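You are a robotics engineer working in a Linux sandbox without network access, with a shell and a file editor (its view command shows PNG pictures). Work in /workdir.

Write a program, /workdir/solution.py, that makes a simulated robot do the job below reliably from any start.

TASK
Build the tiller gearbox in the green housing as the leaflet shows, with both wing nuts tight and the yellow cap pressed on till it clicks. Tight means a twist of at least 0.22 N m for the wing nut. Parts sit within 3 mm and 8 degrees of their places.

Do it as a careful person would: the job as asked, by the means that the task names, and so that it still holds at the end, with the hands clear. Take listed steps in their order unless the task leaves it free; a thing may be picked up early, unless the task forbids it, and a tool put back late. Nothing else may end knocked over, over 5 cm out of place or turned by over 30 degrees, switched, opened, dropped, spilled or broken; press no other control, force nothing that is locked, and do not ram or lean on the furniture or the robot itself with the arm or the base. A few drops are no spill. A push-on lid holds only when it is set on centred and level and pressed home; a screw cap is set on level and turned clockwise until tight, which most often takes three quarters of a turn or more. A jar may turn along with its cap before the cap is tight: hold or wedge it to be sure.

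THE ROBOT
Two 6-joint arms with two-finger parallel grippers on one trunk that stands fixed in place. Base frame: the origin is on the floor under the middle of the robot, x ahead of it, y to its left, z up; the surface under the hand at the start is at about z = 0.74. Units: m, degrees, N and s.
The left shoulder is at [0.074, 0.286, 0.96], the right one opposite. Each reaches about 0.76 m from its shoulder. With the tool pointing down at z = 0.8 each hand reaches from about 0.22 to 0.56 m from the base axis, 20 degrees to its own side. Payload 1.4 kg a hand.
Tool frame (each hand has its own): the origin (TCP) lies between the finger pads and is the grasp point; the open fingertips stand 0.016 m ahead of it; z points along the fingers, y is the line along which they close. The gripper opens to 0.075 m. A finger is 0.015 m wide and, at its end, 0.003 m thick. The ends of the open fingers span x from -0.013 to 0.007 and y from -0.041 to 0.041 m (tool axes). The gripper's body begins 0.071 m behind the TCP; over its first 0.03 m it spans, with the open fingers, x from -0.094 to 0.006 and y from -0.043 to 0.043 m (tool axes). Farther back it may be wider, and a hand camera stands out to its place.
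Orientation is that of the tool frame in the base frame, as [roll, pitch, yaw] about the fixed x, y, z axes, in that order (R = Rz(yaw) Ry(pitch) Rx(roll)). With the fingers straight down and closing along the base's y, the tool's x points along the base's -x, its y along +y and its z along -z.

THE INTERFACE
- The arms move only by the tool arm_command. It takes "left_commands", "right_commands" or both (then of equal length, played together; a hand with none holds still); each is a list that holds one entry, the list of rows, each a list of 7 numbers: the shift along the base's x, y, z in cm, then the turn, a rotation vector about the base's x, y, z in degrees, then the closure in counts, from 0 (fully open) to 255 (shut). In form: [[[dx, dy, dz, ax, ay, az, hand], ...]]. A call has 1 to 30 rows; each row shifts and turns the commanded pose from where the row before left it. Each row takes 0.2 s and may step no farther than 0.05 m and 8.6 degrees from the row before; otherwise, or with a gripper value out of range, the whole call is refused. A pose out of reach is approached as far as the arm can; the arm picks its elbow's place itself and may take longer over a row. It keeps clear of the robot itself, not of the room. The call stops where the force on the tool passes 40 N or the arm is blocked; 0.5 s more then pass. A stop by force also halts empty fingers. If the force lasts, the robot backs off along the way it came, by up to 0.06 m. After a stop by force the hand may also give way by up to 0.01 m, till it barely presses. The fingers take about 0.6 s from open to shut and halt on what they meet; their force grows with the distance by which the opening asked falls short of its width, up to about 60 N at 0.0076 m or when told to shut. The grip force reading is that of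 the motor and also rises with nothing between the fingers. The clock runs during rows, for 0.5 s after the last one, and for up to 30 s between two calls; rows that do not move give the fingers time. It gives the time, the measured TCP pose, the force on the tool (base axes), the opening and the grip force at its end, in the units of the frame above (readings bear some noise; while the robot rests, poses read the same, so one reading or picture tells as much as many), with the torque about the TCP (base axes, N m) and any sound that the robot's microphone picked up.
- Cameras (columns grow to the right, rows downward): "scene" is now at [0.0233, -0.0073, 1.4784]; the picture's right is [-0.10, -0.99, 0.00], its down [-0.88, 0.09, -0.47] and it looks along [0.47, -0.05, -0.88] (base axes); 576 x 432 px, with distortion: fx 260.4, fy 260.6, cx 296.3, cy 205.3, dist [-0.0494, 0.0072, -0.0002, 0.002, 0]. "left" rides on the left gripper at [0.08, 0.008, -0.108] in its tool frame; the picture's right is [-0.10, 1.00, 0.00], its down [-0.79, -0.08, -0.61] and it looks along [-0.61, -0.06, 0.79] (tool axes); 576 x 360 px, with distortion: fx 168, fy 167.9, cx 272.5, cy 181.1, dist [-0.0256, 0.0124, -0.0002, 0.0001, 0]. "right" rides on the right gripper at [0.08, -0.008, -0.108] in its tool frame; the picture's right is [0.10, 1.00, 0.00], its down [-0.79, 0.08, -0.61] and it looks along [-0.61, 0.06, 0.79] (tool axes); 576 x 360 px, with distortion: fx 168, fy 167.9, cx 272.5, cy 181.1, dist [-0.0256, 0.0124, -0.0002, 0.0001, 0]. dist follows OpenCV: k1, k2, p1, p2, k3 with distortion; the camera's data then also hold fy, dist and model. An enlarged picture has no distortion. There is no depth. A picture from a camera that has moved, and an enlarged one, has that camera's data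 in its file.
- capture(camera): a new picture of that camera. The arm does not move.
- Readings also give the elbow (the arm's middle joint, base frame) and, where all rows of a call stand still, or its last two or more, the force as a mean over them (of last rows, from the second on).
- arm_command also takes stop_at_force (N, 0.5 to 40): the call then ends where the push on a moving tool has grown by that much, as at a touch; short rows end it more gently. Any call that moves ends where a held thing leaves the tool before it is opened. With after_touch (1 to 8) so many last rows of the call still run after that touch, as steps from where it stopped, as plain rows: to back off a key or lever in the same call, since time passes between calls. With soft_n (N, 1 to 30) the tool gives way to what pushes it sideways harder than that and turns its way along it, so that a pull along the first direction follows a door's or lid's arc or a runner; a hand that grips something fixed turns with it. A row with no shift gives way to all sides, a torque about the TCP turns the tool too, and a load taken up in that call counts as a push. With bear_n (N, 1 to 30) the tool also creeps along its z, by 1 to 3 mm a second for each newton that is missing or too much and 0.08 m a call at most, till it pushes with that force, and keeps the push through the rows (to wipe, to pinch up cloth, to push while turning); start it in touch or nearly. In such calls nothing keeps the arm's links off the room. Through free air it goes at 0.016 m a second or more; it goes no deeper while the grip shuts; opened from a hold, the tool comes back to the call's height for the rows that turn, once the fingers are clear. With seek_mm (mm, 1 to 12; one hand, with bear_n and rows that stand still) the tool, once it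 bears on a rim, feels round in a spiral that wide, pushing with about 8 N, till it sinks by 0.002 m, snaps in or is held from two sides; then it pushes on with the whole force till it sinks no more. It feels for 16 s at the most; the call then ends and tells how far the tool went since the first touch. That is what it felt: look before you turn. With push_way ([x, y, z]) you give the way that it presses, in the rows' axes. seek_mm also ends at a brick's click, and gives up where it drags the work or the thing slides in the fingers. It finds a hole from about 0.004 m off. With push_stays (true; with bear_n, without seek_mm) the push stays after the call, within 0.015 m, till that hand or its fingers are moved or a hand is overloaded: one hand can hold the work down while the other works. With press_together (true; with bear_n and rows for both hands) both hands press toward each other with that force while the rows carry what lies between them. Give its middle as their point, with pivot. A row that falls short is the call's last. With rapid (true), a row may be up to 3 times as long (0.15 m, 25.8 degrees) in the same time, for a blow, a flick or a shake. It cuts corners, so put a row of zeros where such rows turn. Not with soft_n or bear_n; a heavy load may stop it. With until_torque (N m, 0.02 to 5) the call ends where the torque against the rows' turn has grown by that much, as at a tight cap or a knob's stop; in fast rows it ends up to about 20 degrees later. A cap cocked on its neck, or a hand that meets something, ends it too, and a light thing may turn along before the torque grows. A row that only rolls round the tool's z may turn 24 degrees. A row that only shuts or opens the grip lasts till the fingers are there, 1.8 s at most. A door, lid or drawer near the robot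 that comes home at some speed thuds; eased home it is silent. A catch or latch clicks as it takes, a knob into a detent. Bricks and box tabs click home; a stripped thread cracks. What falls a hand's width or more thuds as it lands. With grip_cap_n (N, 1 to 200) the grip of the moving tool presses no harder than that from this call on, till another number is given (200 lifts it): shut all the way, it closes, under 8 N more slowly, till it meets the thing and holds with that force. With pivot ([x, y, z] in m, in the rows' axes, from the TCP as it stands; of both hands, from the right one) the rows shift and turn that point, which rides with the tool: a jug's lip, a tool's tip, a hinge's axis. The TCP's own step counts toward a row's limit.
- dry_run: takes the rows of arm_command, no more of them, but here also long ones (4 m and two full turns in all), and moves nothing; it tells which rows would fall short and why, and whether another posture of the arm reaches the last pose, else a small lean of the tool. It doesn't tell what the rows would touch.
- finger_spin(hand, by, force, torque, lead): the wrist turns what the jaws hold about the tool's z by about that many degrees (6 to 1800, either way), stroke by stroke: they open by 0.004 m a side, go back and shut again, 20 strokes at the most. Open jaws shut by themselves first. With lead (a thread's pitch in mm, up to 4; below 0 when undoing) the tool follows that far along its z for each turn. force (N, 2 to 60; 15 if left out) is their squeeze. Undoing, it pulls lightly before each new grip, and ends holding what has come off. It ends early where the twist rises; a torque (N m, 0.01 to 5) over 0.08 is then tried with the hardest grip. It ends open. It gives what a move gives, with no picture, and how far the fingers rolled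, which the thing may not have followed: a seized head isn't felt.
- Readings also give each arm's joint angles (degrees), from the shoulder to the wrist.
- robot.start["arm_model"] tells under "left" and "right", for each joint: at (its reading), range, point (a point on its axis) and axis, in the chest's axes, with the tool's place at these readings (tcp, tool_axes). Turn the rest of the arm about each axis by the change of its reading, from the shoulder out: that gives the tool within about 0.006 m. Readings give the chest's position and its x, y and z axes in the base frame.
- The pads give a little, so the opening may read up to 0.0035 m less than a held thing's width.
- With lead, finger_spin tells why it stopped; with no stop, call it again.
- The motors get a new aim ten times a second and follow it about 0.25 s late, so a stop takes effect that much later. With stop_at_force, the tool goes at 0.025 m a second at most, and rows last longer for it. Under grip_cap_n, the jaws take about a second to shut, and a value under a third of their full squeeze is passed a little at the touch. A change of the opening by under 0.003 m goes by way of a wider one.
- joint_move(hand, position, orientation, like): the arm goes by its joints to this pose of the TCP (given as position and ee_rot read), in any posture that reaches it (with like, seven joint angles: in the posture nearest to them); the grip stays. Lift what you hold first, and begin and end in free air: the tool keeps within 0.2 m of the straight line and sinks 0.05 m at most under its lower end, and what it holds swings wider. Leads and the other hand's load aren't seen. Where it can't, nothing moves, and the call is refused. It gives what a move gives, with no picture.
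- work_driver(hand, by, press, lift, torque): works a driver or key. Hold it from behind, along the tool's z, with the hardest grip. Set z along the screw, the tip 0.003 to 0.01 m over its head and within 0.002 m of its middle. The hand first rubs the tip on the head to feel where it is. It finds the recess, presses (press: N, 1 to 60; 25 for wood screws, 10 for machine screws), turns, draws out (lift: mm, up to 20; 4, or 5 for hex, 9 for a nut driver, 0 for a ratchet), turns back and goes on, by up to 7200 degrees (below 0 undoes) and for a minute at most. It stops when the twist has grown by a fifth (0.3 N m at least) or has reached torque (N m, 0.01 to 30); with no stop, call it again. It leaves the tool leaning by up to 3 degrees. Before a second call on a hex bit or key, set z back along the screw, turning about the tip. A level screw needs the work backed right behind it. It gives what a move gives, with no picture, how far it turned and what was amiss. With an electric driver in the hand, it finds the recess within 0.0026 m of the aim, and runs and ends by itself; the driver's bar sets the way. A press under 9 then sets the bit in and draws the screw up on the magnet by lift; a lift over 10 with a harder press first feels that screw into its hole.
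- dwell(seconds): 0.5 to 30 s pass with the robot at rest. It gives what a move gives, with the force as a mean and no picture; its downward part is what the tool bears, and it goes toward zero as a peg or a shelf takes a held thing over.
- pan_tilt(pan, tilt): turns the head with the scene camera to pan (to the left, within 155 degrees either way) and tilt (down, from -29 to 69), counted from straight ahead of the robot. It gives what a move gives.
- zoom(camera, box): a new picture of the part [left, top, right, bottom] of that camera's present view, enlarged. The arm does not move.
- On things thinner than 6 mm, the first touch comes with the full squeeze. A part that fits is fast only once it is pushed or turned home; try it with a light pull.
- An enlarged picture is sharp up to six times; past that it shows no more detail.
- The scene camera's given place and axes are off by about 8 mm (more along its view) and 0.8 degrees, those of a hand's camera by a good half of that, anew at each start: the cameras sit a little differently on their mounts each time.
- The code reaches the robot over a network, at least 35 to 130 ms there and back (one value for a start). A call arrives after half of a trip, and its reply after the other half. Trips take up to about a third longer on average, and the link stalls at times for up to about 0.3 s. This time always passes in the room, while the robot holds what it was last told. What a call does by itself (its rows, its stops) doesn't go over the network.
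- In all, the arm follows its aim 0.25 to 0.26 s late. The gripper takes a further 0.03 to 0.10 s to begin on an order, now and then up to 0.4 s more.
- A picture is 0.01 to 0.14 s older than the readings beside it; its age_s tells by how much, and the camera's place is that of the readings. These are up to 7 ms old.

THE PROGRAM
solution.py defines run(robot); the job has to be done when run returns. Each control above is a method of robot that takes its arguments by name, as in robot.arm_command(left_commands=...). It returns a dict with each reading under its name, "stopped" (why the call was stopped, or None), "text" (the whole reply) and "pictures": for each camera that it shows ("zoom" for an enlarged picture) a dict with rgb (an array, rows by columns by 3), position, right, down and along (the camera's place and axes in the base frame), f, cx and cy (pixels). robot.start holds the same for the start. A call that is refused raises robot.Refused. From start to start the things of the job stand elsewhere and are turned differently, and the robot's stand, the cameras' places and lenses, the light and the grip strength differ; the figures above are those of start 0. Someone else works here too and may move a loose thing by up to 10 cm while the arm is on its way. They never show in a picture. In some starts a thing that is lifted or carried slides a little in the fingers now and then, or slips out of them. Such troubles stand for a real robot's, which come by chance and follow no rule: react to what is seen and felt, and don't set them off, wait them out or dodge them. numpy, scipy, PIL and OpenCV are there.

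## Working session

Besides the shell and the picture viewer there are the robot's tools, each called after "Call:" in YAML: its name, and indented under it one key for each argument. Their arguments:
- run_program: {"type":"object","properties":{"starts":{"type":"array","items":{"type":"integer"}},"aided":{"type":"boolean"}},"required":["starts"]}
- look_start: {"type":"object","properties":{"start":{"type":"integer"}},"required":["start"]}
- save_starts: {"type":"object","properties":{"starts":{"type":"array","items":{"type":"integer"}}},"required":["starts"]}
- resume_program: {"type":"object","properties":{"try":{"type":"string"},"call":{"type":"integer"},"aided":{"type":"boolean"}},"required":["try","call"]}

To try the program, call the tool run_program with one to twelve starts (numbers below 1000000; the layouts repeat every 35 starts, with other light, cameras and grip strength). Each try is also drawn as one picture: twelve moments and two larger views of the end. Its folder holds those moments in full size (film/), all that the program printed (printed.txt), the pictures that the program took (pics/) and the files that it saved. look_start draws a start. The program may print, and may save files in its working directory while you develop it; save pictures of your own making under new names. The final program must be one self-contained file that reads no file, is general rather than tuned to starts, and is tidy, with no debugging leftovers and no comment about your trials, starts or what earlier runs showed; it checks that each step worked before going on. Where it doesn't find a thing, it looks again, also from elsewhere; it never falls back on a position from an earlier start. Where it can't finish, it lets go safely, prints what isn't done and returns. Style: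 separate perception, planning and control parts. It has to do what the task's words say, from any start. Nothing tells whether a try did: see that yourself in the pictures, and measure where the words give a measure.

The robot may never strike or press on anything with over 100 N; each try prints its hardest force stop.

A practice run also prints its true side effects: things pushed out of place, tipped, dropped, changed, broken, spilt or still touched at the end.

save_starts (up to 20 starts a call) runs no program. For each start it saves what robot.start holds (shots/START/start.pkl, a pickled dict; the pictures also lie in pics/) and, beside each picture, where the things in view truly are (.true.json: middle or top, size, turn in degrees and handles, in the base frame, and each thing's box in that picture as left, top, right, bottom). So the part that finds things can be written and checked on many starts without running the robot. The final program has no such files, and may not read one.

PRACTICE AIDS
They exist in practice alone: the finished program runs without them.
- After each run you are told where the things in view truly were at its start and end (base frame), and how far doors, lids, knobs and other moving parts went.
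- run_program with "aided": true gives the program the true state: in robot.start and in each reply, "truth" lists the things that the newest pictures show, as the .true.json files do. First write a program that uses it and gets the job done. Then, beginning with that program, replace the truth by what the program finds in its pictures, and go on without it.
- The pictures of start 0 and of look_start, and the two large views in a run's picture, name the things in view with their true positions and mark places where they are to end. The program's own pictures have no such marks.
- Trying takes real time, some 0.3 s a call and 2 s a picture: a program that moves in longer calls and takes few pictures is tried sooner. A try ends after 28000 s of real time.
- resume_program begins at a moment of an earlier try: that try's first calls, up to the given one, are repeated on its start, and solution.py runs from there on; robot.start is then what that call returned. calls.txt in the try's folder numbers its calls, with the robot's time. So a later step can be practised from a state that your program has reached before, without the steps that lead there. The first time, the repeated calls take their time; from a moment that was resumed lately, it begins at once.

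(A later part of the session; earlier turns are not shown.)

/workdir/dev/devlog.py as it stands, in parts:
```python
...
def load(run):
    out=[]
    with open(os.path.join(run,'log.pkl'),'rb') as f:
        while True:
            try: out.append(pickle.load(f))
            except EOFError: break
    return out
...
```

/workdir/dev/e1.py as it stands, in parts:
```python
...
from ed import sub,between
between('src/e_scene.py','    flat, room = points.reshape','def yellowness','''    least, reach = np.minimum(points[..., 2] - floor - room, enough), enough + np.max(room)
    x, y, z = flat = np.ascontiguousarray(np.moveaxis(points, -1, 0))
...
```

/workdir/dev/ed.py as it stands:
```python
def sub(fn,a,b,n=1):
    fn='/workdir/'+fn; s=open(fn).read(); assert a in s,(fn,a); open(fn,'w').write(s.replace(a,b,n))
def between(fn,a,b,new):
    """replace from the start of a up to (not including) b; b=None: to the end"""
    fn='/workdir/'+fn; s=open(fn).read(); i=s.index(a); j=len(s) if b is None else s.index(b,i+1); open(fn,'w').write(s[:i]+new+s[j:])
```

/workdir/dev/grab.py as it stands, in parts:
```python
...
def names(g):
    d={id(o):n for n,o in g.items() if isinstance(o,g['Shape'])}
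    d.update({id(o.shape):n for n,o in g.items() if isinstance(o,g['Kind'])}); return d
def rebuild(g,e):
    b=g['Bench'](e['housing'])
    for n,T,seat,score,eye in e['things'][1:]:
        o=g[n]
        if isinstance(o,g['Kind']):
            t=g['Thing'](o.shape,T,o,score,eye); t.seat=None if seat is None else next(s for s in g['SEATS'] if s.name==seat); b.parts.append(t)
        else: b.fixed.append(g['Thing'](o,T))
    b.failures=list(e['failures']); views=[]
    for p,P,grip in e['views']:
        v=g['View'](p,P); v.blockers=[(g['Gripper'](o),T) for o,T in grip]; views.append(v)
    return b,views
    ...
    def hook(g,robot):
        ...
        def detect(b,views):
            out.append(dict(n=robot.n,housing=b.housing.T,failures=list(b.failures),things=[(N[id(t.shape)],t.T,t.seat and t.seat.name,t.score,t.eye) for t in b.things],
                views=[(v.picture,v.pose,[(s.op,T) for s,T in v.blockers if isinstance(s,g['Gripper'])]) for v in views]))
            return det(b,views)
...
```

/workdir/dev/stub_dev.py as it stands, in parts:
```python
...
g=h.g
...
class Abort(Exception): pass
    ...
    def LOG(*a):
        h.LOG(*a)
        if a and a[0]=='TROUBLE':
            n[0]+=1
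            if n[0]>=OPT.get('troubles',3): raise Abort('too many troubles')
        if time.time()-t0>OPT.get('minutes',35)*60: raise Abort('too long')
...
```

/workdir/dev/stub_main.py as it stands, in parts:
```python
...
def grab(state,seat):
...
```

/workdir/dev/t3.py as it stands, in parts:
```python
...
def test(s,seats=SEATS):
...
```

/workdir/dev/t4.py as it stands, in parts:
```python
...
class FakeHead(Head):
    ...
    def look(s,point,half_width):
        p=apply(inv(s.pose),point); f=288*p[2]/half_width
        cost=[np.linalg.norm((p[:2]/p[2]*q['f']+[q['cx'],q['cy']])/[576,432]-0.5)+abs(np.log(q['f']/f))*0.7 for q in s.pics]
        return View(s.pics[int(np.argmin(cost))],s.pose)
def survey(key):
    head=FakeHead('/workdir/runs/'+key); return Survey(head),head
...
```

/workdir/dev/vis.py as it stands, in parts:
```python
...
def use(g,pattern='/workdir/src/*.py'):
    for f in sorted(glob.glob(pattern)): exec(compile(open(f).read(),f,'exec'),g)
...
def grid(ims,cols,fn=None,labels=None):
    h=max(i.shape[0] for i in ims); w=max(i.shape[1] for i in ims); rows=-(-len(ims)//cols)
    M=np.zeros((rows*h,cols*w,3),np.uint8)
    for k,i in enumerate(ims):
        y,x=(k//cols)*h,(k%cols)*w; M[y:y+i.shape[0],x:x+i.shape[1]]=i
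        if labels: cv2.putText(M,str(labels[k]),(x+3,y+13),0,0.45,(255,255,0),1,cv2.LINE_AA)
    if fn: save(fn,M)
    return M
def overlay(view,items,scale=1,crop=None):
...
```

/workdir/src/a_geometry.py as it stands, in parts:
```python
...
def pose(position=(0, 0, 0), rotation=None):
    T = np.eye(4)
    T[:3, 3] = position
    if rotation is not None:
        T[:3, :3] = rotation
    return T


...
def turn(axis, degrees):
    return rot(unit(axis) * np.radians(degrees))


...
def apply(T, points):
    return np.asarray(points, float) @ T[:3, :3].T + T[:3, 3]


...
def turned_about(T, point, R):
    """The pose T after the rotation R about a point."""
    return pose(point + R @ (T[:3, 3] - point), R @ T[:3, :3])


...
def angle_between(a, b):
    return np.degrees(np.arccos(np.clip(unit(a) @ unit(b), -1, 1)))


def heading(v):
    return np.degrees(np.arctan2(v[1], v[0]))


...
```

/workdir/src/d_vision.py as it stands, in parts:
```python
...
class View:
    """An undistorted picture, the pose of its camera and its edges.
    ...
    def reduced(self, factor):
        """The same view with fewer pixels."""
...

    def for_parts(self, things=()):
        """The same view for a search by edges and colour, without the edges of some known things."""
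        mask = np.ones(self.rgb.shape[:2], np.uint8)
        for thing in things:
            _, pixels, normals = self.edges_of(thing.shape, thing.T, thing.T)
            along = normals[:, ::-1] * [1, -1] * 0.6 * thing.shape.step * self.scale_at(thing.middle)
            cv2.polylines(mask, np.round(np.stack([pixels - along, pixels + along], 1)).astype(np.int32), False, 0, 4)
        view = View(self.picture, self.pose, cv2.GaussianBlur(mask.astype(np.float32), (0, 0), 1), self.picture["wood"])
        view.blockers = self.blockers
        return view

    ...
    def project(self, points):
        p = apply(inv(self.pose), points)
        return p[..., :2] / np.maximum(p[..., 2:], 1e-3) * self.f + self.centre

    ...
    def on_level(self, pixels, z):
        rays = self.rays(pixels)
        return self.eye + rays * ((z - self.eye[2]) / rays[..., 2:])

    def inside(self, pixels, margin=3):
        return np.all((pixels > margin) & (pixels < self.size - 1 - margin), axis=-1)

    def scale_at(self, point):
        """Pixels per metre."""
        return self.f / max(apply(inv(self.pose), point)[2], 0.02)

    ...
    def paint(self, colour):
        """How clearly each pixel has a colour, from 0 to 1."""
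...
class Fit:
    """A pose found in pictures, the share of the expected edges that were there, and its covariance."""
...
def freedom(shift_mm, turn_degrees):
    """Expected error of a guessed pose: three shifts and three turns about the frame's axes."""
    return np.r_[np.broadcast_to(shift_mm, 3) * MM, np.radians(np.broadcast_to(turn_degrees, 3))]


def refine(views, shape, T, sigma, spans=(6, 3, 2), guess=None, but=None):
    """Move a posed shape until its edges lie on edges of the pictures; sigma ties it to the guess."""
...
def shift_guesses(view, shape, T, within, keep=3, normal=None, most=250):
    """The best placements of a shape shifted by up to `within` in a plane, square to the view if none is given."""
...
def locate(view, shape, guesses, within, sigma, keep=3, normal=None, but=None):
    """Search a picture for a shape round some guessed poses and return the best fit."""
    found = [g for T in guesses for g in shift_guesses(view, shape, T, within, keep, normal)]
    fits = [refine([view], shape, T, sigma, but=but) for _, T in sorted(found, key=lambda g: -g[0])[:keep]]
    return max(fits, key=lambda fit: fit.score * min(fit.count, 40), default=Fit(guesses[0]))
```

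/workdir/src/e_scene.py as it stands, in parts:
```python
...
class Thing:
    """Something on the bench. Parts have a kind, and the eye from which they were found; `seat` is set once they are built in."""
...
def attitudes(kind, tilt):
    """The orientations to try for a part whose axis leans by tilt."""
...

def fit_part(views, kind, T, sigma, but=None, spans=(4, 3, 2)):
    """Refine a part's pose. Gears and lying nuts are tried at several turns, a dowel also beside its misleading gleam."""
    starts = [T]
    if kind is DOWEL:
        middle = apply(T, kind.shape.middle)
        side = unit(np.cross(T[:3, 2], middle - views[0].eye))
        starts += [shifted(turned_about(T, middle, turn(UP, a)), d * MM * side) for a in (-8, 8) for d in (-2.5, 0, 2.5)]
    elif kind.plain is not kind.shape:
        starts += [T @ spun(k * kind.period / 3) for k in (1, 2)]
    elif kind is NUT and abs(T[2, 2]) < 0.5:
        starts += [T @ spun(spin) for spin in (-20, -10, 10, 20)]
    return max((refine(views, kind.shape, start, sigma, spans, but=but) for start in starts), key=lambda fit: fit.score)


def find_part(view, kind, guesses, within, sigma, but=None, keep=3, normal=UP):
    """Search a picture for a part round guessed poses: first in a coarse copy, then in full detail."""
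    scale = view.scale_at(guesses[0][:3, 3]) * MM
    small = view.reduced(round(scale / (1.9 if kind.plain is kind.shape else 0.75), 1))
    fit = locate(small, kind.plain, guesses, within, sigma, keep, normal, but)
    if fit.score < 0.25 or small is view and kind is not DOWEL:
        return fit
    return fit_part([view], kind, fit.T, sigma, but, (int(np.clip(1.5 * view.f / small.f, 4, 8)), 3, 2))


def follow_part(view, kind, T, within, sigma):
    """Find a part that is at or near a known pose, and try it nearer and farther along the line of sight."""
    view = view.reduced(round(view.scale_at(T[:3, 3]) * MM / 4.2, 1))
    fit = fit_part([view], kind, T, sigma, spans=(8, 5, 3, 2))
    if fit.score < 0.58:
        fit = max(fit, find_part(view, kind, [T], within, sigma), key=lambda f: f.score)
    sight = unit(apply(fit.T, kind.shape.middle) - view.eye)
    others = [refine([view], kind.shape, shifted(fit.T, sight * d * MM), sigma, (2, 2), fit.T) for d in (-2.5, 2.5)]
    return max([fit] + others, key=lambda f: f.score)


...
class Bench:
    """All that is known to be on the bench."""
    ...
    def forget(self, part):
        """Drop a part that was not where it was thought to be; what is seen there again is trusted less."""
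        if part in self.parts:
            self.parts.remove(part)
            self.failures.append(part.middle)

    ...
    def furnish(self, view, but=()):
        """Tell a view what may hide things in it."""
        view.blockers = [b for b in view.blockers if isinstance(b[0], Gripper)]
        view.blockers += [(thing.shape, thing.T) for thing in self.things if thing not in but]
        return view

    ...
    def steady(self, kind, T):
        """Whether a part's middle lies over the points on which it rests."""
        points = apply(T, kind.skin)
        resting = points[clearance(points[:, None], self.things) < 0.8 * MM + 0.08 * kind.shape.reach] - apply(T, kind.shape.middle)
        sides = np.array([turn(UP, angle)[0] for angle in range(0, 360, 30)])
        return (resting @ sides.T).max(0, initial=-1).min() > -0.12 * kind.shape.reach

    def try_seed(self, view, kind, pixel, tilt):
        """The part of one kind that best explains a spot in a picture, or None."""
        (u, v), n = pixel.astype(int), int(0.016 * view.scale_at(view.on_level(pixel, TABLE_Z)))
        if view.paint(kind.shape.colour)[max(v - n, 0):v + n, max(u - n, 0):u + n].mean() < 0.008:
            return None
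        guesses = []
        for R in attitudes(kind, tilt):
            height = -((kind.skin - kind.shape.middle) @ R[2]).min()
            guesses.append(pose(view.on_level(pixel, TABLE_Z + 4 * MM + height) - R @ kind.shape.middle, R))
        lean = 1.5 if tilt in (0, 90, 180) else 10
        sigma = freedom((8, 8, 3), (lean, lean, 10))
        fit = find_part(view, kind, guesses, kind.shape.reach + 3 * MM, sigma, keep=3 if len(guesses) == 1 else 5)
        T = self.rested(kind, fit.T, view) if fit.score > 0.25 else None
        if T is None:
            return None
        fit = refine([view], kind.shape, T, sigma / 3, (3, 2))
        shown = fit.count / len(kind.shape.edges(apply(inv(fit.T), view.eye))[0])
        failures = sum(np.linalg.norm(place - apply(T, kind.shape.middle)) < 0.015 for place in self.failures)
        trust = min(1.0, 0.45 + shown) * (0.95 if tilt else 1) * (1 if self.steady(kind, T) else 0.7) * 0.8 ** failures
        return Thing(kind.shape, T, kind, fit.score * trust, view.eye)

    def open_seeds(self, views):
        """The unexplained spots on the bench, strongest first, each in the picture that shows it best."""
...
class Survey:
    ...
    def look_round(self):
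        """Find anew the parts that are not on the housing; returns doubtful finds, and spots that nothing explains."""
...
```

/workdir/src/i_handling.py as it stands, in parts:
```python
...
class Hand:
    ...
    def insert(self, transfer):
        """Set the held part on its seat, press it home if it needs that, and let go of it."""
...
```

View /workdir/view/a.png

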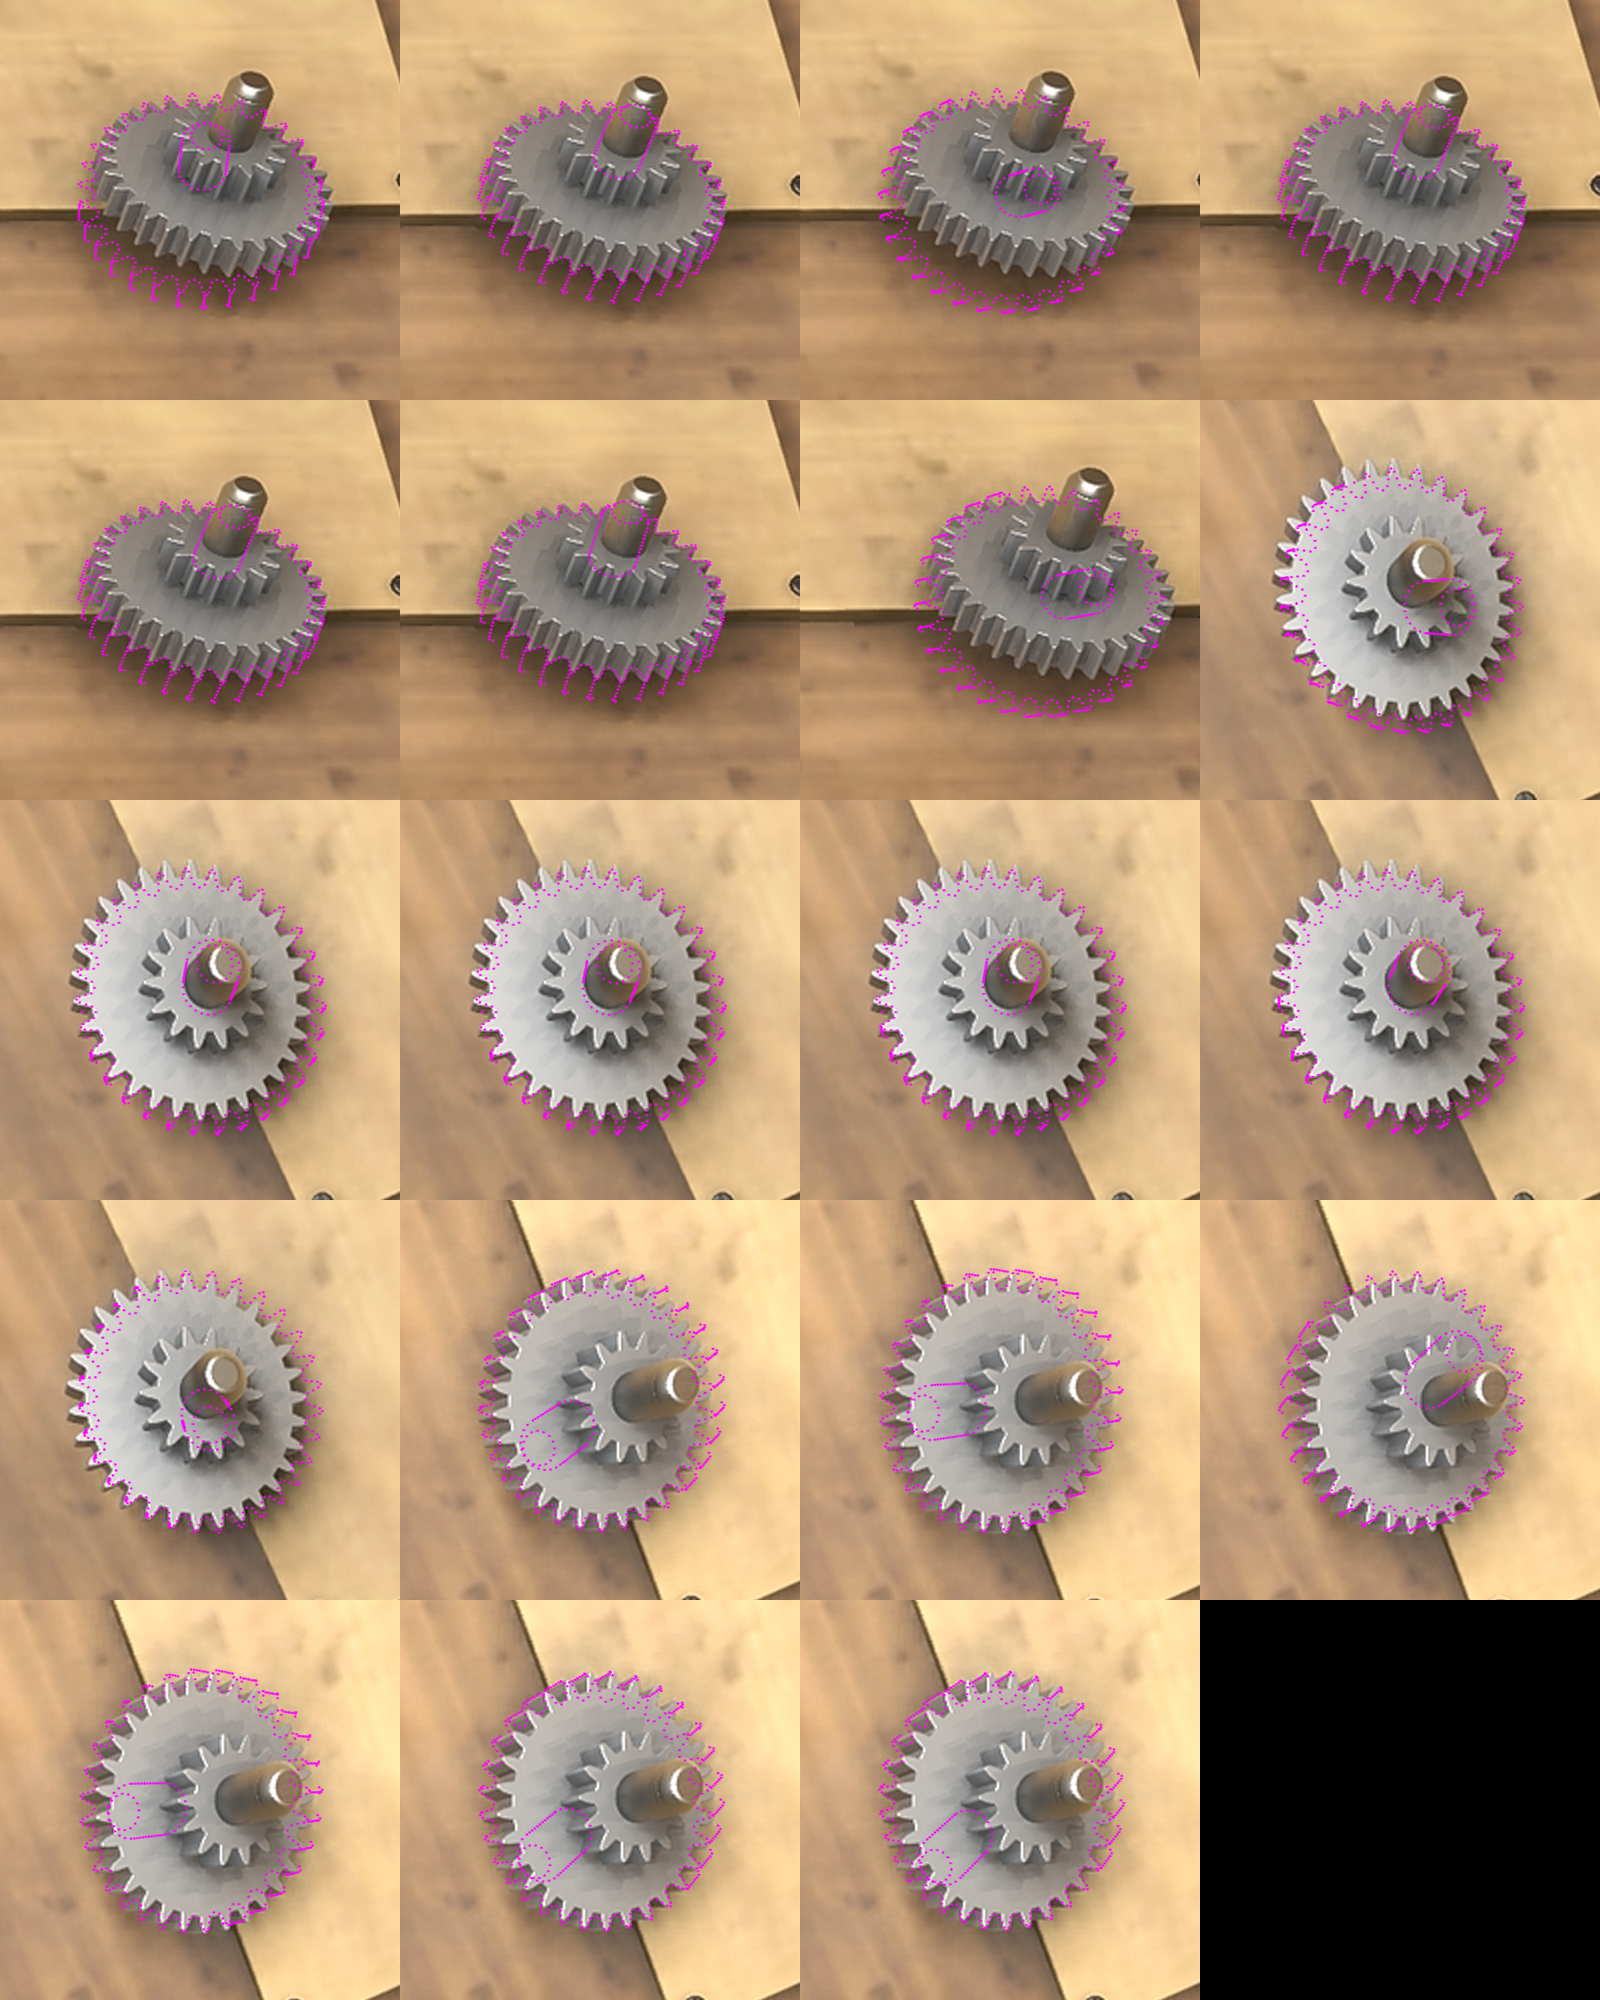

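```bash
cd /workdir && cat > dev/t21.py <<'EOF'
from vis import *
import grab,pickle,time
use(globals()); LOG=print
E={e['n']:e for e in pickle.load(open('/tmp/grab_046_start21.pkl','rb'))}
ims=[]; kind=DOUBLE
for n in (327,334,349):
    b,views=grab.rebuild(globals(),E[n])
    views=[b.furnish(v).for_parts([t for t in b.things if t not in b.loose]) for v in views]
    for view,pixel in b.open_seeds(views):
        spot=view.on_level(pixel,TABLE_Z+0.02)
        if np.linalg.norm(spot[:2]-[0.378,-0.365])>0.06: continue
        b.furnish(view); guesses=[]
        for tilt in (20,36):
          for R in attitudes(kind, tilt):
            height = -((kind.skin - kind.shape.middle) @ R[2]).min()
            guesses.append(pose(view.on_level(pixel, TABLE_Z + 4 * MM + height) - R @ kind.shape.middle, R))
        sigma = freedom((8, 8, 3), (10, 10, 10))
        scale = view.scale_at(guesses[0][:3, 3]) * MM
        print(n,'scale',scale,len(guesses))
        for px in (0.75,0.5):
            small = view.reduced(round(scale / px, 1)); t0=time.time()
            found = sorted([g for T in guesses for g in shift_guesses(small, kind.plain, T, kind.shape.reach + 3 * MM, 2, UP)],key=lambda g:-g[0])[:30]
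            t1=time.time()
            fits=[refine([small],kind.plain,T,sigma) for _,T in found]; t2=time.time()
            fine=[fit_part([view],kind,f.T,sigma,None,(6,3,2)) for f in fits]; t3=time.time()
            direct=[fit_part([view],kind,T,sigma,None,(8,5,3,2)) for _,T in found]
            print(px,f'{t1-t0:.1f} {t2-t1:.1f} {t3-t2:.1f} {time.time()-t3:.1f}')
            for name,row in (('shift',[s for s,_ in found]),('plain',[f.score for f in fits]),('fine',[f.score for f in fine]),('direct',[f.score for f in direct])): print('  ',name.ljust(7),*[f'{100*s:2.0f}' for s in row])
        f=max(fine+direct,key=lambda f:f.score); print('  best',f.score,angle_between(f.T[:3,2],UP),heading(f.T[:3,2]),apply(f.T,kind.shape.middle),'plain there',refine([view.reduced(round(scale/0.75,1))],kind.plain,f.T,sigma/100,(2,)).score)
        ims.append(overlay(view,[(DOUBLE.shape,f.T)],2,(400,400)))
        break
grid(ims,4,'/workdir/view/a.png')
EOF
rm -f view/*; python3 dev/t21.py
```

```text
327 scale 1.6922241933289914 72
0.75 0.2 0.3 1.2 1.4
   shift   38 37 36 36 36 36 36 36 35 35 35 35 35 35 35 35 35 35 35 35 34 34 34 34 34 34 33 32 32 32
   plain   25 24 27 26 26 24 25 25 25 27 25 24 23 25 26 24 30 24 25 24 25 25 37 26 23 27 28 24 25 25
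   fine    13 13 14 11 12 13 10 13 12 14 14 10 14 13 13 15 14 15 12 11  9 14 25 12 11 18 16 18 15  8
   direct  14 13 15 11 11 12 11 11 13 14 14 12 15 15 14 15 14 12 13 11  9 12 18 12 14 19 18 20 10  9
0.5 0.2 0.3 1.0 1.4
   shift   44 42 42 41 41 40 40 40 40 39 39 39 39 39 39 39 39 39 37 36 36 36 36 36 35 35 35 35 35 35
   plain   32 30 30 29 30 29 31 30 36 30 29 31 30 29 28 31 31 29 27 34 26 34 34 28 33 26 56 56 34 22
   fine    14 10 13 10 13 13 13 13 21 13 12 13 13 14 12 13 15 10 11 17 11 17 16 18 18 11 59 59 16  9
   direct  15 10 14 11 13 13 14 15 16 13 15 14 13 14 13 14 15 10 12 18  9 17 20 17 19  9 59 59 17  8
  best 0.5933462583837787 19.71081109903322 1.6338060491269129 [ 0.376 -0.364  0.775] plain there 0.5317496972308341
334 scale 1.7475290097327514 72
0.75 0.2 0.4 1.2 1.6
   shift   41 40 39 39 39 39 38 38 38 38 38 37 37 37 37 36 36 36 35 35 35 33 33 33 32 32 31 30 30 30
   plain   36 36 31 35 36 30 37 37 35 31 34 35 38 34 33 33 39 37 30 36 30 32 32 33 26 28 29 33 15 15
   fine    20 27 17 21 26 21 26 22 24 34 21 22 19 44 19 20 20 24 20 23 19 22 19 19 16 17 15 22  9 10
   direct  28 27 17 25 25 35 25 12 28 19 23 23 43 28 23 19 29 23 20 21 23 65 65 20 15 36 36 65 12  9
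0.5 0.2 0.4 1.1 1.5
   shift   52 52 52 52 52 51 51 51 51 50 50 48 47 46 46 46 46 46 44 44 44 44 42 34 32 32 31 31 30 30
   plain   46 48 47 44 44 49 46 43 44 44 44 40 41 44 42 46 43 41 47 43 44 42 47 45 16 36 15 17 17 16
   fine    18 22 22 20 32 44 22 20 19 20 20 23 22 22 24 43 22 36 19 30 23 35 20 25  9 15  8  9  9  9
   direct  29 27 17 23 23 30 28 20 20 31 19 65 65 22 22 28 22 37 16 66 25 37 10 10 10  9  9  9  9 10
  best 0.6621167541236589 19.491567179854183 1.2563945148210747 [ 0.377 -0.366  0.771] plain there 0.25376773185998397
349 scale 1.7609170742481046 72
0.75 0.2 0.4 1.3 1.7
   shift   41 38 38 38 38 37 37 37 37 37 36 36 36 35 35 35 35 35 35 35 35 34 34 34 34 33 33 33 32 32
   plain   27 25 27 27 28 25 26 33 25 29 28 28 27 34 25 27 22 26 27 33 29 30 31 34 30 29 28 29 30 28
   fine    20 12 11 11 17 13 10 21 14 18 15 14 12 52 13 13 13 12 15 52 21 18 20 40 21 18 22 21 20 21
   direct  12 12 12 12 12 14 13 11 13 14 13 14 13 20  9 10 11 12 14 20 15 11 21 20 22 19 13 22 22 21
0.5 0.2 0.4 1.1 1.6
   shift   47 47 46 46 45 45 44 44 44 43 43 43 43 43 43 43 42 42 42 41 41 41 41 40 40 40 40 38 36 35
   plain   43 38 41 29 38 33 33 32 30 33 38 31 32 32 32 38 28 34 33 32 38 37 30 32 31 32 33 38 37 25
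   fine    51 20 51 13 21 15 14 15 14 17 21 20 20 16 16 21 13 21 13 19 21 12 21 15 21 21 17 13 12 12
   direct  51 20 21 15 17 16 11 13 12 24 16 13 13 14 13 13 13 21 11 18 13 11 21 22 21 21 15 10  8  7
  best 0.5091813178348173 19.427221960519304 1.9830739385531226 [ 0.376 -0.365  0.771] plain there 0.43282776609632895
```

```bash
cd /workdir && sed -n 1,211p src/b_solids.py | grep -n "def \|class " ; grep -n "def patches" -A14 src/b_solids.py; cat > dev/t22a.py <<'EOF'
"""collect gear cases -> keep/gearcases.pkl"""
from t4 import *
import grab
cases=[]; N=grab.names(globals())
import t4
N=grab.names(vars(t4))
def entry(b,views): return dict(housing=b.housing.T,failures=[],things=[(N[id(t.shape)],t.T,None,t.score,t.eye) for t in b.things],views=[(v.picture,v.pose,[]) for v in views])
for key in ('007_start2','007_start11','026_start15','025_start2','026_start46'):
    s,head=survey(key); s.look_round(); b=s.bench
    for p in [p for p in b.parts if p.kind in (DOUBLE,OUTPUT,PINION) and p.tilt>10]:
        b.parts.remove(p); tiles=[head.look(point,0.16) for point in apply(b.housing.T,s.TILES)]
        tiles=[v for v in tiles if v.inside(v.project(p.middle),-20)]
        cases.append((key,N[id(p.shape)],p.middle,p.tilt,entry(b,tiles))); print(key,p.kind.name,p.tilt,p.score,len(tiles),flush=True)
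E={e['n']:e for e in pickle.load(open('/tmp/grab_046_start21.pkl','rb'))}
for n in (327,334,349): cases.append((f'046:{n}','DOUBLE',np.array([0.376,-0.365,0.772]),19.5,E[n]))
pickle.dump(cases,open('/workdir/keep/gearcases.pkl','wb'))
EOF
time python3 dev/t22a.py
```

```text
7:class Solid:
14:    def __init__(self, r, z0, z1, at=(0, 0), half=(0, 0), bore=0.0, edges="tbis"):
19:    def radial(self, xy):
23:    def distance(self, points):
30:    def hides(self, points, eye, skin=0.15 * MM):
46:    def rim(self, radius, z, step):
66:    def outline(self, eye, step):
79:def plate_edges(outline, frame, thickness, across=()):
94:class Shape:
97:    def __init__(self, solids, step=1.5, lines=()):
126:    def distance(self, points, enough=1.0):
135:    def hides(self, points, eye, skin=0.15 * MM):
146:    def edges(self, eye):
159:    def skin(self, step=4 * MM):
165:    def surface(self):
180:    def patches(self, T, eye):
190:def midpoints(first, last, step):
194:class Group:
197:    def __init__(self, drawn, others=()):
201:    def edges(self, eye):
180:    def patches(self, T, eye):
181-        """The visible points of the posed shape that show its own colour; steel does so where it mirrors the ceiling."""
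182-        points, normals = self.surface
183-        eye, up = apply(inv(T), eye), T[2, :3]
184-        sight = unit(eye - self.middle)
185-        facing = normals @ sight
186-        points = points[(facing > 0.3) & ((self.colour != "steel") | (2 * facing * (normals @ up) - sight @ up > 0.75))]
187-        return apply(T, points[~self.hides(points, eye)])
188-
189-
190-def midpoints(first, last, step):
191-    return np.linspace(first, last, 2 * max(1, round((last - first) / step)) + 1)[1::2]
192-
193-
194-class Group:
007_start11 double gear 50.33194990715629 0.49704554187123573 4
026_start15 double gear 35.458017866780125 0.4623504959706057 2
025_start2 output gear 58.71667369649327 0.4829936936209745 4
026_start46 double gear 50.60525331919805 0.518862619220773 3
real	1m39.777s
user	1m38.537s
sys	0m0.526s
```

```bash
cd /workdir && cat > dev/t22b.py <<'EOF'
from t4 import *
import grab,t4
N=grab.names(vars(t4))
def entry(b,views): return dict(housing=b.housing.T,failures=[],things=[(N[id(t.shape)],t.T,None,t.score,t.eye) for t in b.things],views=[(v.picture,v.pose,[]) for v in views])
cases=pickle.load(open('/workdir/keep/gearcases.pkl','rb'))
s,head=survey('007_start2'); d,_=s.look_round(); b=s.bench
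print([(p.kind.name,p.score,p.tilt) for p in b.parts+d if p.kind is OUTPUT])
m=[c for c in cases if c[0]=='025_start2'][0][2]
b.parts=[p for p in b.parts if p.kind is not OUTPUT]
tiles=[head.look(point,0.16) for point in apply(b.housing.T,s.TILES)]
cases.append(('007_start2','OUTPUT',m,59,entry(b,[v for v in tiles if v.inside(v.project(m),-20)])))
pickle.dump(cases,open('/workdir/keep/gearcases.pkl','wb'))
EOF
python3 dev/t22b.py
cat > dev/t22.py <<'EOF'
from vis import *
import grab,pickle,time
use(globals()); LOG=print
cases=pickle.load(open('/workdir/keep/gearcases.pkl','rb'))
old=find_part
def outline(view,scale):
    small=view.reduced(round(scale/0.6,1))
    if 'outline' not in small._maps:
        grey=cv2.morphologyEx(small.paint('steel'),cv2.MORPH_CLOSE,np.ones((3,3)))
        small._maps['outline']=View(dict(small.picture,rgb=cv2.GaussianBlur(grey*60+80,(0,0),1)[...,None].repeat(3,2)),small.pose)
    o=small._maps['outline']; o.blockers=view.blockers; return o
def make(mode,keep=24,top=4,polish=True,px=0.5):
  def find(view,kind,guesses,within,sigma,but=None,keep_=3,normal=UP,**k):
    scale=view.scale_at(guesses[0][:3,3])*MM; fits=[]
    for small in [view.reduced(round(scale/px,1))]*('e' in mode)+[outline(view,scale)]*('o' in mode):
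        found=sorted((g for T in guesses for g in shift_guesses(small,kind.plain,T,within,1,normal)),key=lambda g:-g[0])[:keep]
        fits+=sorted((refine([small],kind.plain,T,sigma,(4,2)) for _,T in found),key=lambda f:-f.score)[:top]
    fit=max((fit_part([view],kind,f.T,sigma,None,(6,3,2)) for f in fits),key=lambda f:f.score)
    for _ in range(3 if polish else 0):
        if not 0.17<fit.score<0.55: break
        mid=apply(fit.T,kind.shape.middle)
        starts=[turned_about(fit.T,mid,turn(axis,a)) for axis in fit.T[:3,:2].T for a in (-6,6)]+[fit.T@pose(UP*z) for z in (-0.005,0.005)]
        new=max((fit_part([view],kind,T,sigma,None,(6,3,2)) for T in starts),key=lambda f:f.score)
        if new.score<fit.score+0.02: break
        fit=new
    return fit
  return find
VAR={'old':old,'e':make('e',polish=False),'o':make('o',polish=False),'ep':make('e'),'op':make('o'),'eop':make('eo',16,3),'o8':make('o',8,3),'src':old}
for name in sys.argv[1:]:
    find_part=VAR[name]; out=[]; t0=time.time(); n=0
    for key,kn,middle,tilt,e in cases:
        kind=globals()[kn]; b,views=grab.rebuild(globals(),e)
        views=[b.furnish(v).for_parts([t for t in b.things if t not in b.loose]) for v in views]; row=[]
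        for view,pixel in [(v,p) for v,p in b.open_seeds(views) if np.linalg.norm(v.on_level(p,middle[2])-middle)<0.05][:3]:
            ps=list(filter(None,[b.try_seed(b.furnish(view),kind,pixel,t) for t in kind.tilts+kind.slants])); n+=1
            p=max(ps,key=lambda p:p.score,default=None); row.append(f'{p.score*100:.0f}/t{p.tilt:.0f}' if p else '--')
        out.append(key[-4:]+f'(t{tilt:.0f}) '+' '.join(row))
    print(name,f'{(time.time()-t0)/n:.1f}s/seed',' | '.join(out),flush=True)
EOF
(python3 dev/t22.py old e ep > /tmp/a.log &  python3 dev/t22.py o op o8; wait; cat /tmp/a.log)
```

```text
[('output gear', 0.45660533003754683, np.float64(58.51998998085175)), ('output gear', 0.4380809549173952, np.float64(57.73157358345624)), ('output gear', 0.3521078452581802, np.float64(57.68823045664876)), ('output gear', 0.3516747272662557, np.float64(57.69059288907884))]
o 2.4s/seed rt11(t50) 50/t50 51/t52 51/t52 | rt15(t35) 44/t35 44/t35 44/t35 | art2(t59) 48/t59 48/t59 -- | rt46(t51) 52/t51 52/t51 52/t51 | :327(t20) 45/t20 45/t20 45/t20 | :334(t20) 50/t19 50/t19 50/t19 | :349(t20) 39/t19 39/t19 39/t19 | art2(t59) 46/t58 46/t58 46/t58
op 3.6s/seed rt11(t50) 50/t50 51/t52 51/t52 | rt15(t35) 44/t35 44/t35 44/t35 | art2(t59) 49/t59 49/t59 -- | rt46(t51) 52/t51 52/t51 53/t51 | :327(t20) 45/t20 45/t20 45/t20 | :334(t20) 50/t19 50/t19 50/t19 | :349(t20) 39/t19 39/t19 39/t19 | art2(t59) 47/t59 47/t59 47/t59
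o8 2.7s/seed rt11(t50) 50/t50 51/t52 51/t52 | rt15(t35) 44/t35 44/t35 44/t35 | art2(t59) 49/t59 48/t59 -- | rt46(t51) 52/t51 52/t51 53/t51 | :327(t20) 45/t20 45/t20 45/t20 | :334(t20) 50/t19 50/t19 50/t19 | :349(t20) 39/t19 39/t19 39/t19 | art2(t59) 47/t59 47/t59 47/t59
old 1.3s/seed rt11(t50) 50/t50 49/t50 49/t50 | rt15(t35) 34/t36 34/t36 34/t36 | art2(t59) 37/t58 48/t59 40/t56 | rt46(t51) 52/t51 52/t51 52/t51 | :327(t20) -- -- -- | :334(t20) -- -- -- | :349(t20) -- -- -- | art2(t59) 35/t58 35/t58 46/t59
e 2.6s/seed rt11(t50) 50/t50 49/t50 49/t50 | rt15(t35) 44/t35 44/t35 44/t35 | art2(t59) 48/t59 48/t59 46/t58 | rt46(t51) 52/t51 52/t51 52/t51 | :327(t20) 45/t20 45/t20 45/t20 | :334(t20) 22/t25 23/t8 23/t7 | :349(t20) 39/t19 39/t19 39/t19 | art2(t59) 47/t59 39/t59 46/t58
ep 4.3s/seed rt11(t50) 50/t50 49/t50 49/t50 | rt15(t35) 44/t35 44/t35 44/t35 | art2(t59) 48/t59 48/t59 47/t59 | rt46(t51) 52/t51 52/t51 52/t51 | :327(t20) 45/t20 45/t20 45/t20 | :334(t20) 49/t19 50/t19 50/t19 | :349(t20) 39/t19 39/t19 39/t19 | art2(t59) 47/t59 47/t59 47/t59
```

```bash
cd /workdir && python3 - <<'EOF'
import sys; sys.path.insert(0,'dev')
from ed import *
between('src/e_scene.py','def find_part(','def follow_part(','''def find_gear(view, kind, guesses, within, sigma, normal):
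    """Search a picture for a gear: without its teeth in a coarse copy and in that copy's grey patches, then in full detail."""
    small, rough = view.reduced(round(view.scale_at(guesses[0][:3, 3]) * MM / (0.8 if kind is PINION else 0.55), 1)), []
    for copy in [small] if view.wood is None else [small, small.silhouette("steel")]:
        found = [g for T in guesses for g in shift_guesses(copy, kind.plain, T, within, 1 + 2 // len(guesses), normal)]
        fits = [refine([copy], kind.plain, T, sigma, (4, 2)) for _, T in sorted(found, key=lambda g: -g[0])[:12]]
        rough += [fit for fit in sorted(fits, key=lambda fit: -fit.score)[:3] if fit.score > 0.17 and fit.count > 30]
    return max((fit_part([view], kind, fit.T, sigma, (6, 3, 2)) for fit in rough), key=lambda fit: fit.score, default=Fit(guesses[0]))


def find_part(view, kind, guesses, within, sigma, keep=3, normal=UP):
    """Search a picture for a part round guessed poses: first in a coarse copy, then in full detail."""
    if kind.plain is not kind.shape:
        return find_gear(view, kind, guesses, within, sigma, normal)
    small = view.reduced(round(view.scale_at(guesses[0][:3, 3]) * MM / 1.9, 1))
    fit = locate(small, kind.shape, guesses, within, sigma, keep, normal)
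    if fit.score < 0.25 or small is view and kind is not DOWEL:
        return fit
    return fit_part([view], kind, fit.T, sigma, (int(np.clip(1.5 * view.f / small.f, 4, 8)), 3, 2))


''')
sub('src/e_scene.py','def fit_part(views, kind, T, sigma, but=None, spans=(4, 3, 2)):','def fit_part(views, kind, T, sigma, spans):')
sub('src/e_scene.py','start, sigma, spans, but=but) for','start, sigma, spans) for')
sub('src/d_vision.py','''    def for_parts(self''','''    def silhouette(self, colour):
        """A view that shows only where a colour is, with narrow gaps closed."""
        if ("silhouette", colour) not in self._maps:
            patches = cv2.morphologyEx(self.paint(colour), cv2.MORPH_CLOSE, np.ones((3, 3)))
            rgb = cv2.GaussianBlur(80 + 60 * patches, (0, 0), 1)[..., None].repeat(3, axis=2)
            self._maps["silhouette", colour] = View(dict(self.picture, rgb=rgb), self.pose)
        view = self._maps["silhouette", colour]
        view.pose, view.blockers = self.pose, self.blockers
        return view

    def for_parts(self''')
sub('src/e_scene.py','self.failures.append(part.middle)','self.failures.append(part)')
sub('src/e_scene.py','''        failures = sum(np.linalg.norm(place - apply(T, kind.shape.middle)) < 0.015 for place in self.failures)
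        trust = min(1.0, 0.45 + shown) * (0.95 if tilt else 1) * (1 if self.steady(kind, T) else 0.7) * 0.8 ** failures
        return Thing(kind.shape, T, kind, fit.score * trust, view.eye)''','''        part = Thing(kind.shape, T, kind, fit.score, view.eye)
        failures = sum(np.linalg.norm(other.middle - part.middle) < 0.015 and abs(other.tilt - part.tilt) < 12 for other in self.failures)
        part.score *= min(1.0, 0.45 + shown) * (0.95 if tilt else 1) * (1 if self.steady(kind, T) else 0.7) * 0.8 ** failures
        return part''')
sub('dev/grab.py',"b.failures=list(e['failures']); ","")
sub('dev/grab.py',"failures=list(b.failures),","")
EOF
grep -n "but=\|but)" src/*.py | cut -c1-170; grep -n "fit_part(\|find_part(" src/*.py | cut -c1-190; (python3 dev/t22.py src > /tmp/a.log;  python3 dev/t4.py a >> /tmp/a.log) & python3 dev/t4.py b; wait; cat /tmp/a.log
```

```text
src/d_vision.py:84:    def sees(self, points, but=None):
src/d_vision.py:99:    def edges_of(self, shape, T, but=None, hidden=True):
src/d_vision.py:103:        seen = self.sees(points, but) if hidden else np.ones(len(points), bool)
src/d_vision.py:253:def refine(views, shape, T, sigma, spans=(6, 3, 2), guess=None, but=None):
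src/d_vision.py:262:            points, pixels, normals = view.edges_of(shape, T, but)
src/d_vision.py:313:def locate(view, shape, guesses, within, sigma, keep=3, normal=None, but=None):
src/d_vision.py:316:    fits = [refine([view], shape, T, sigma, but=but) for _, T in sorted(found, key=lambda g: -g[0])[:keep]]
src/e_scene.py:195:    def furnish(self, view, but=()):
src/i_handling.py:66:        fit = refine([view], shape, T, freedom(3, 1.5), (10, 6, 4, 3, 2), but=T)
src/e_scene.py:85:def fit_part(views, kind, T, sigma, spans):
src/e_scene.py:106:    return max((fit_part([view], kind, fit.T, sigma, (6, 3, 2)) for fit in rough), key=lambda fit: fit.score, default=Fit(guesses[0]))
src/e_scene.py:109:def find_part(view, kind, guesses, within, sigma, keep=3, normal=UP):
src/e_scene.py:117:    return fit_part([view], kind, fit.T, sigma, (int(np.clip(1.5 * view.f / small.f, 4, 8)), 3, 2))
src/e_scene.py:123:    fit = fit_part([view], kind, T, sigma, spans=(8, 5, 3, 2))
src/e_scene.py:125:        fit = max(fit, find_part(view, kind, [T], within, sigma), key=lambda f: f.score)
src/e_scene.py:249:        fit = find_part(view, kind, guesses, kind.shape.reach + 3 * MM, sigma, keep=3 if len(guesses) == 1 else 5)
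src/i_handling.py:88:            wider = find_part(view, part.kind, guesses, 0.012, sigma, normal=None)
src/i_handling.py:323:            fits = [fit_part([view], part.kind, raised(goal, z * MM), freedom((0.7, 0.7, 4), (2, 2, 6)), spans=(6, 4, 3, 2)) for z in (0, 4, 8)]
src/i_handling.py:404:            fit = max(fit, find_part(view, NUT, guesses, 0.006, sigma, keep=5, normal=None), key=lambda f: f.score)
007_start1 1s 11s spots 38  | doubtful []
007_start3 1s 10s spots 26  | doubtful []
007_start5 1s 16s spots 22 bus69(tilt 180/180) MISSED wing nut [0.514, -0.045, 0.749] 0 | doubtful []
007_start7 1s 12s spots 18 MISSED dowel [0.503, -0.083, 0.752] 0 gas71(dz -9) | doubtful ['dow35 [0.19 0.2 ] t71', 'dow35 [0.19 0.2 ] t71']
007_start9 1s 10s spots 14  | doubtful []
007_start11 1s 20s spots 31 dou52(tilt 52/53) cap64(tilt 27/23) | doubtful []
026_start13 1s 10s spots 25  | doubtful []
026_start15 1s 41s spots 20 dou46(tilt 35/36) | doubtful []
026_start17 1s 11s spots 22 bus70(tilt 180/180) | doubtful []
026_start19 1s 13s spots 11 MISSED wing nut [0.173, 0.044, 0.749] 0 | doubtful []
026_start46 1s 19s spots 30 dou52(tilt 51/53) cap66(tilt 23/23) | doubtful []
src 3.3s/seed rt11(t50) 52/t52 51/t52 51/t52 | rt15(t35) 44/t35 44/t35 44/t35 | art2(t59) 48/t59 48/t59 47/t59 | rt46(t51) 52/t51 52/t51 52/t51 | :327(t20) 56/t20 56/t20 56/t20 | :334(t20) 33/t8 62/t19 62/t19 | :349(t20) 49/t19 48/t19 48/t19 | art2(t59) 47/t59 46/t58 47/t59
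007_start0 1s 13s spots 15 cap66(tilt 22/20) | doubtful []
007_start2 1s 16s spots 17 bus72(tilt 180/180) out47(tilt 59/60) | doubtful []
007_start4 1s 13s spots 10 dow57(tilt 70/90) cap64(tilt 25/29) MISSED dowel [0.429, -0.047, 0.76] 0 | doubtful []
007_start6 1s 10s spots 19 dow68(dz -9) | doubtful []
007_start8 1s 9s spots 19  | doubtful []
007_start10 1s 11s spots 24 cap62(tilt 21/22) | doubtful []
026_start12 1s 9s spots 15  | doubtful []
026_start14 1s 11s spots 27  | doubtful []
026_start16 1s 10s spots 12  | doubtful []
026_start18 1s 12s spots 16 bus65(tilt 180/180) dow70(tilt 91/90) cap56(tilt 23/19) | doubtful []
026_start39 1s 16s spots 20 MISSED bush [0.186, -0.138, 0.751] 0 MISSED dowel [0.317, -0.218, 0.745] 90 cap67(tilt 26/29) MISSED dowel [0.429, -0.047, 0.76] 0 | doubtful ['dow48 [ 0.32 -0.22] t89', 'bus45 [ 0.19 -0.14] t0', 'bus43 [ 0.19 -0.14] t7', 'dow43 [0.2  0.22] t53', 'dow36 [0.25 0.13] t53']
025_start2 1s 17s spots 12 bus72(tilt 180/180) out48(tilt 59/60) | doubtful []
```

```bash
cd /workdir && python3 - <<'EOF'
import sys; sys.path.insert(0,'dev')
from ed import *
sub('src/d_vision.py','keep=3, normal=None, but=None):\n    """Search a picture for a shape','keep=3, normal=None):\n    """Search a picture for a shape')
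sub('src/d_vision.py','refine([view], shape, T, sigma, but=but) for','refine([view], shape, T, sigma) for')
EOF
echo '{"troubles": 9, "minutes": 35}' > dev/opt.json
```

```text
(no output)
```

Call:
run_program:
  starts: [56]

```text
start 56: the program ran to its end; ended at 1952 s after 495 calls; force stops 0; side effects: gb output on the floor; picture: runs/047_start56/film.png
truly, at the start (base frame, m): flanged bush middle [0.318, 0.078, 0.751], turned -77.0 degrees; flanged bush middle [0.577, -0.237, 0.76], turned 15.0 degrees; flanged bush middle [0.453, -0.425, 0.76], turned 102.0 degrees; input pinion middle [0.388, 0.039, 0.78], turned 91.0 degrees; double gear middle [0.371, -0.357, 0.781], turned 131.0 degrees; output gear middle [0.603, -0.086, 0.784], turned -78.0 degrees; dowel pin middle [0.351, -0.12, 0.752], turned 118.0 degrees; dowel pin middle [0.483, -0.274, 0.761], turned -126.0 degrees; red housing gasket middle [0.4, 0.28, 0.758], turned -90.0 degrees; gear cover middle [0.603, 0.371, 0.761], turned 42.0 degrees; wing nut middle [0.394, -0.099, 0.749], turned 120.0 degrees; wing nut middle [0.377, -0.007, 0.749], turned -155.0 degrees; yellow blanking cap middle [0.777, -0.417, 0.745], turned 131.0 degrees
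truly, at the end (base frame, m): flanged bush middle [0.521, 0.029, 0.765], turned 180.0 degrees; flanged bush middle [0.52, -0.058, 0.765], turned 16.0 degrees; input pinion middle [0.52, 0.029, 0.797], turned 178.0 degrees; double gear middle [0.52, -0.013, 0.789], turned 78.0 degrees; dowel pin middle [0.351, -0.12, 0.752], turned 118.0 degrees; dowel pin middle [0.483, -0.274, 0.761], turned -126.0 degrees; red housing gasket middle [0.4, 0.28, 0.758], turned -90.0 degrees; gear cover middle [0.603, 0.371, 0.761], turned 42.0 degrees; wing nut middle [0.394, -0.099, 0.749], turned 120.0 degrees; wing nut middle [0.377, -0.007, 0.749], turned -155.0 degrees; yellow blanking cap middle [0.777, -0.417, 0.745], turned 131.0 degrees
At the output gear: the arm was stopped: stopped in row 8 (right hand): the held thing left the tool; the commanded pose is now the measured one.
At the output gear: the output gear is not where it was seen.
At the output gear: the arm was stopped: stopped in row 23 (right hand): the held thing left the tool; the commanded pose is now the measured one.
At the output gear: the arm was stopped: stopped in row 11 (right hand): the held thing left the tool; the commanded pose is now the measured one.
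At the output gear: no hand can take a output gear to its place.
At the output gear: no hand can take a output gear to its place.
At the output gear: no hand can take a output gear to its place.
           ~~~~~~~~^^^^^^^^^
  File "/workdir/src/j_job.py", line 97, in fill
    self.take_stock(thorough=troubles > 1)
    ~~~~~~~~~~~~~~~^^^^^^^^^^^^^^^^^^^^^^^
  File "/workdir/src/j_job.py", line 47, in take_stock
    LOG("scanned", point, [kind.name for kind in SMALL_KINDS if bench.missing(kind)])
    ~~~^^^^^^^^^^^^^^^^^^^^^^^^^^^^^^^^^^^^^^^^^^^^^^^^^^^^^^^^^^^^^^^^^^^^^^^^^^^^^^
  File "solution.py", line 15, in LOG
    if time.time()-t0>OPT.get('minutes',35)*60: raise Abort('too long')
                                                ^^^^^^^^^^^^^^^^^^^^^^^
<run_path>.Abort: too long
```

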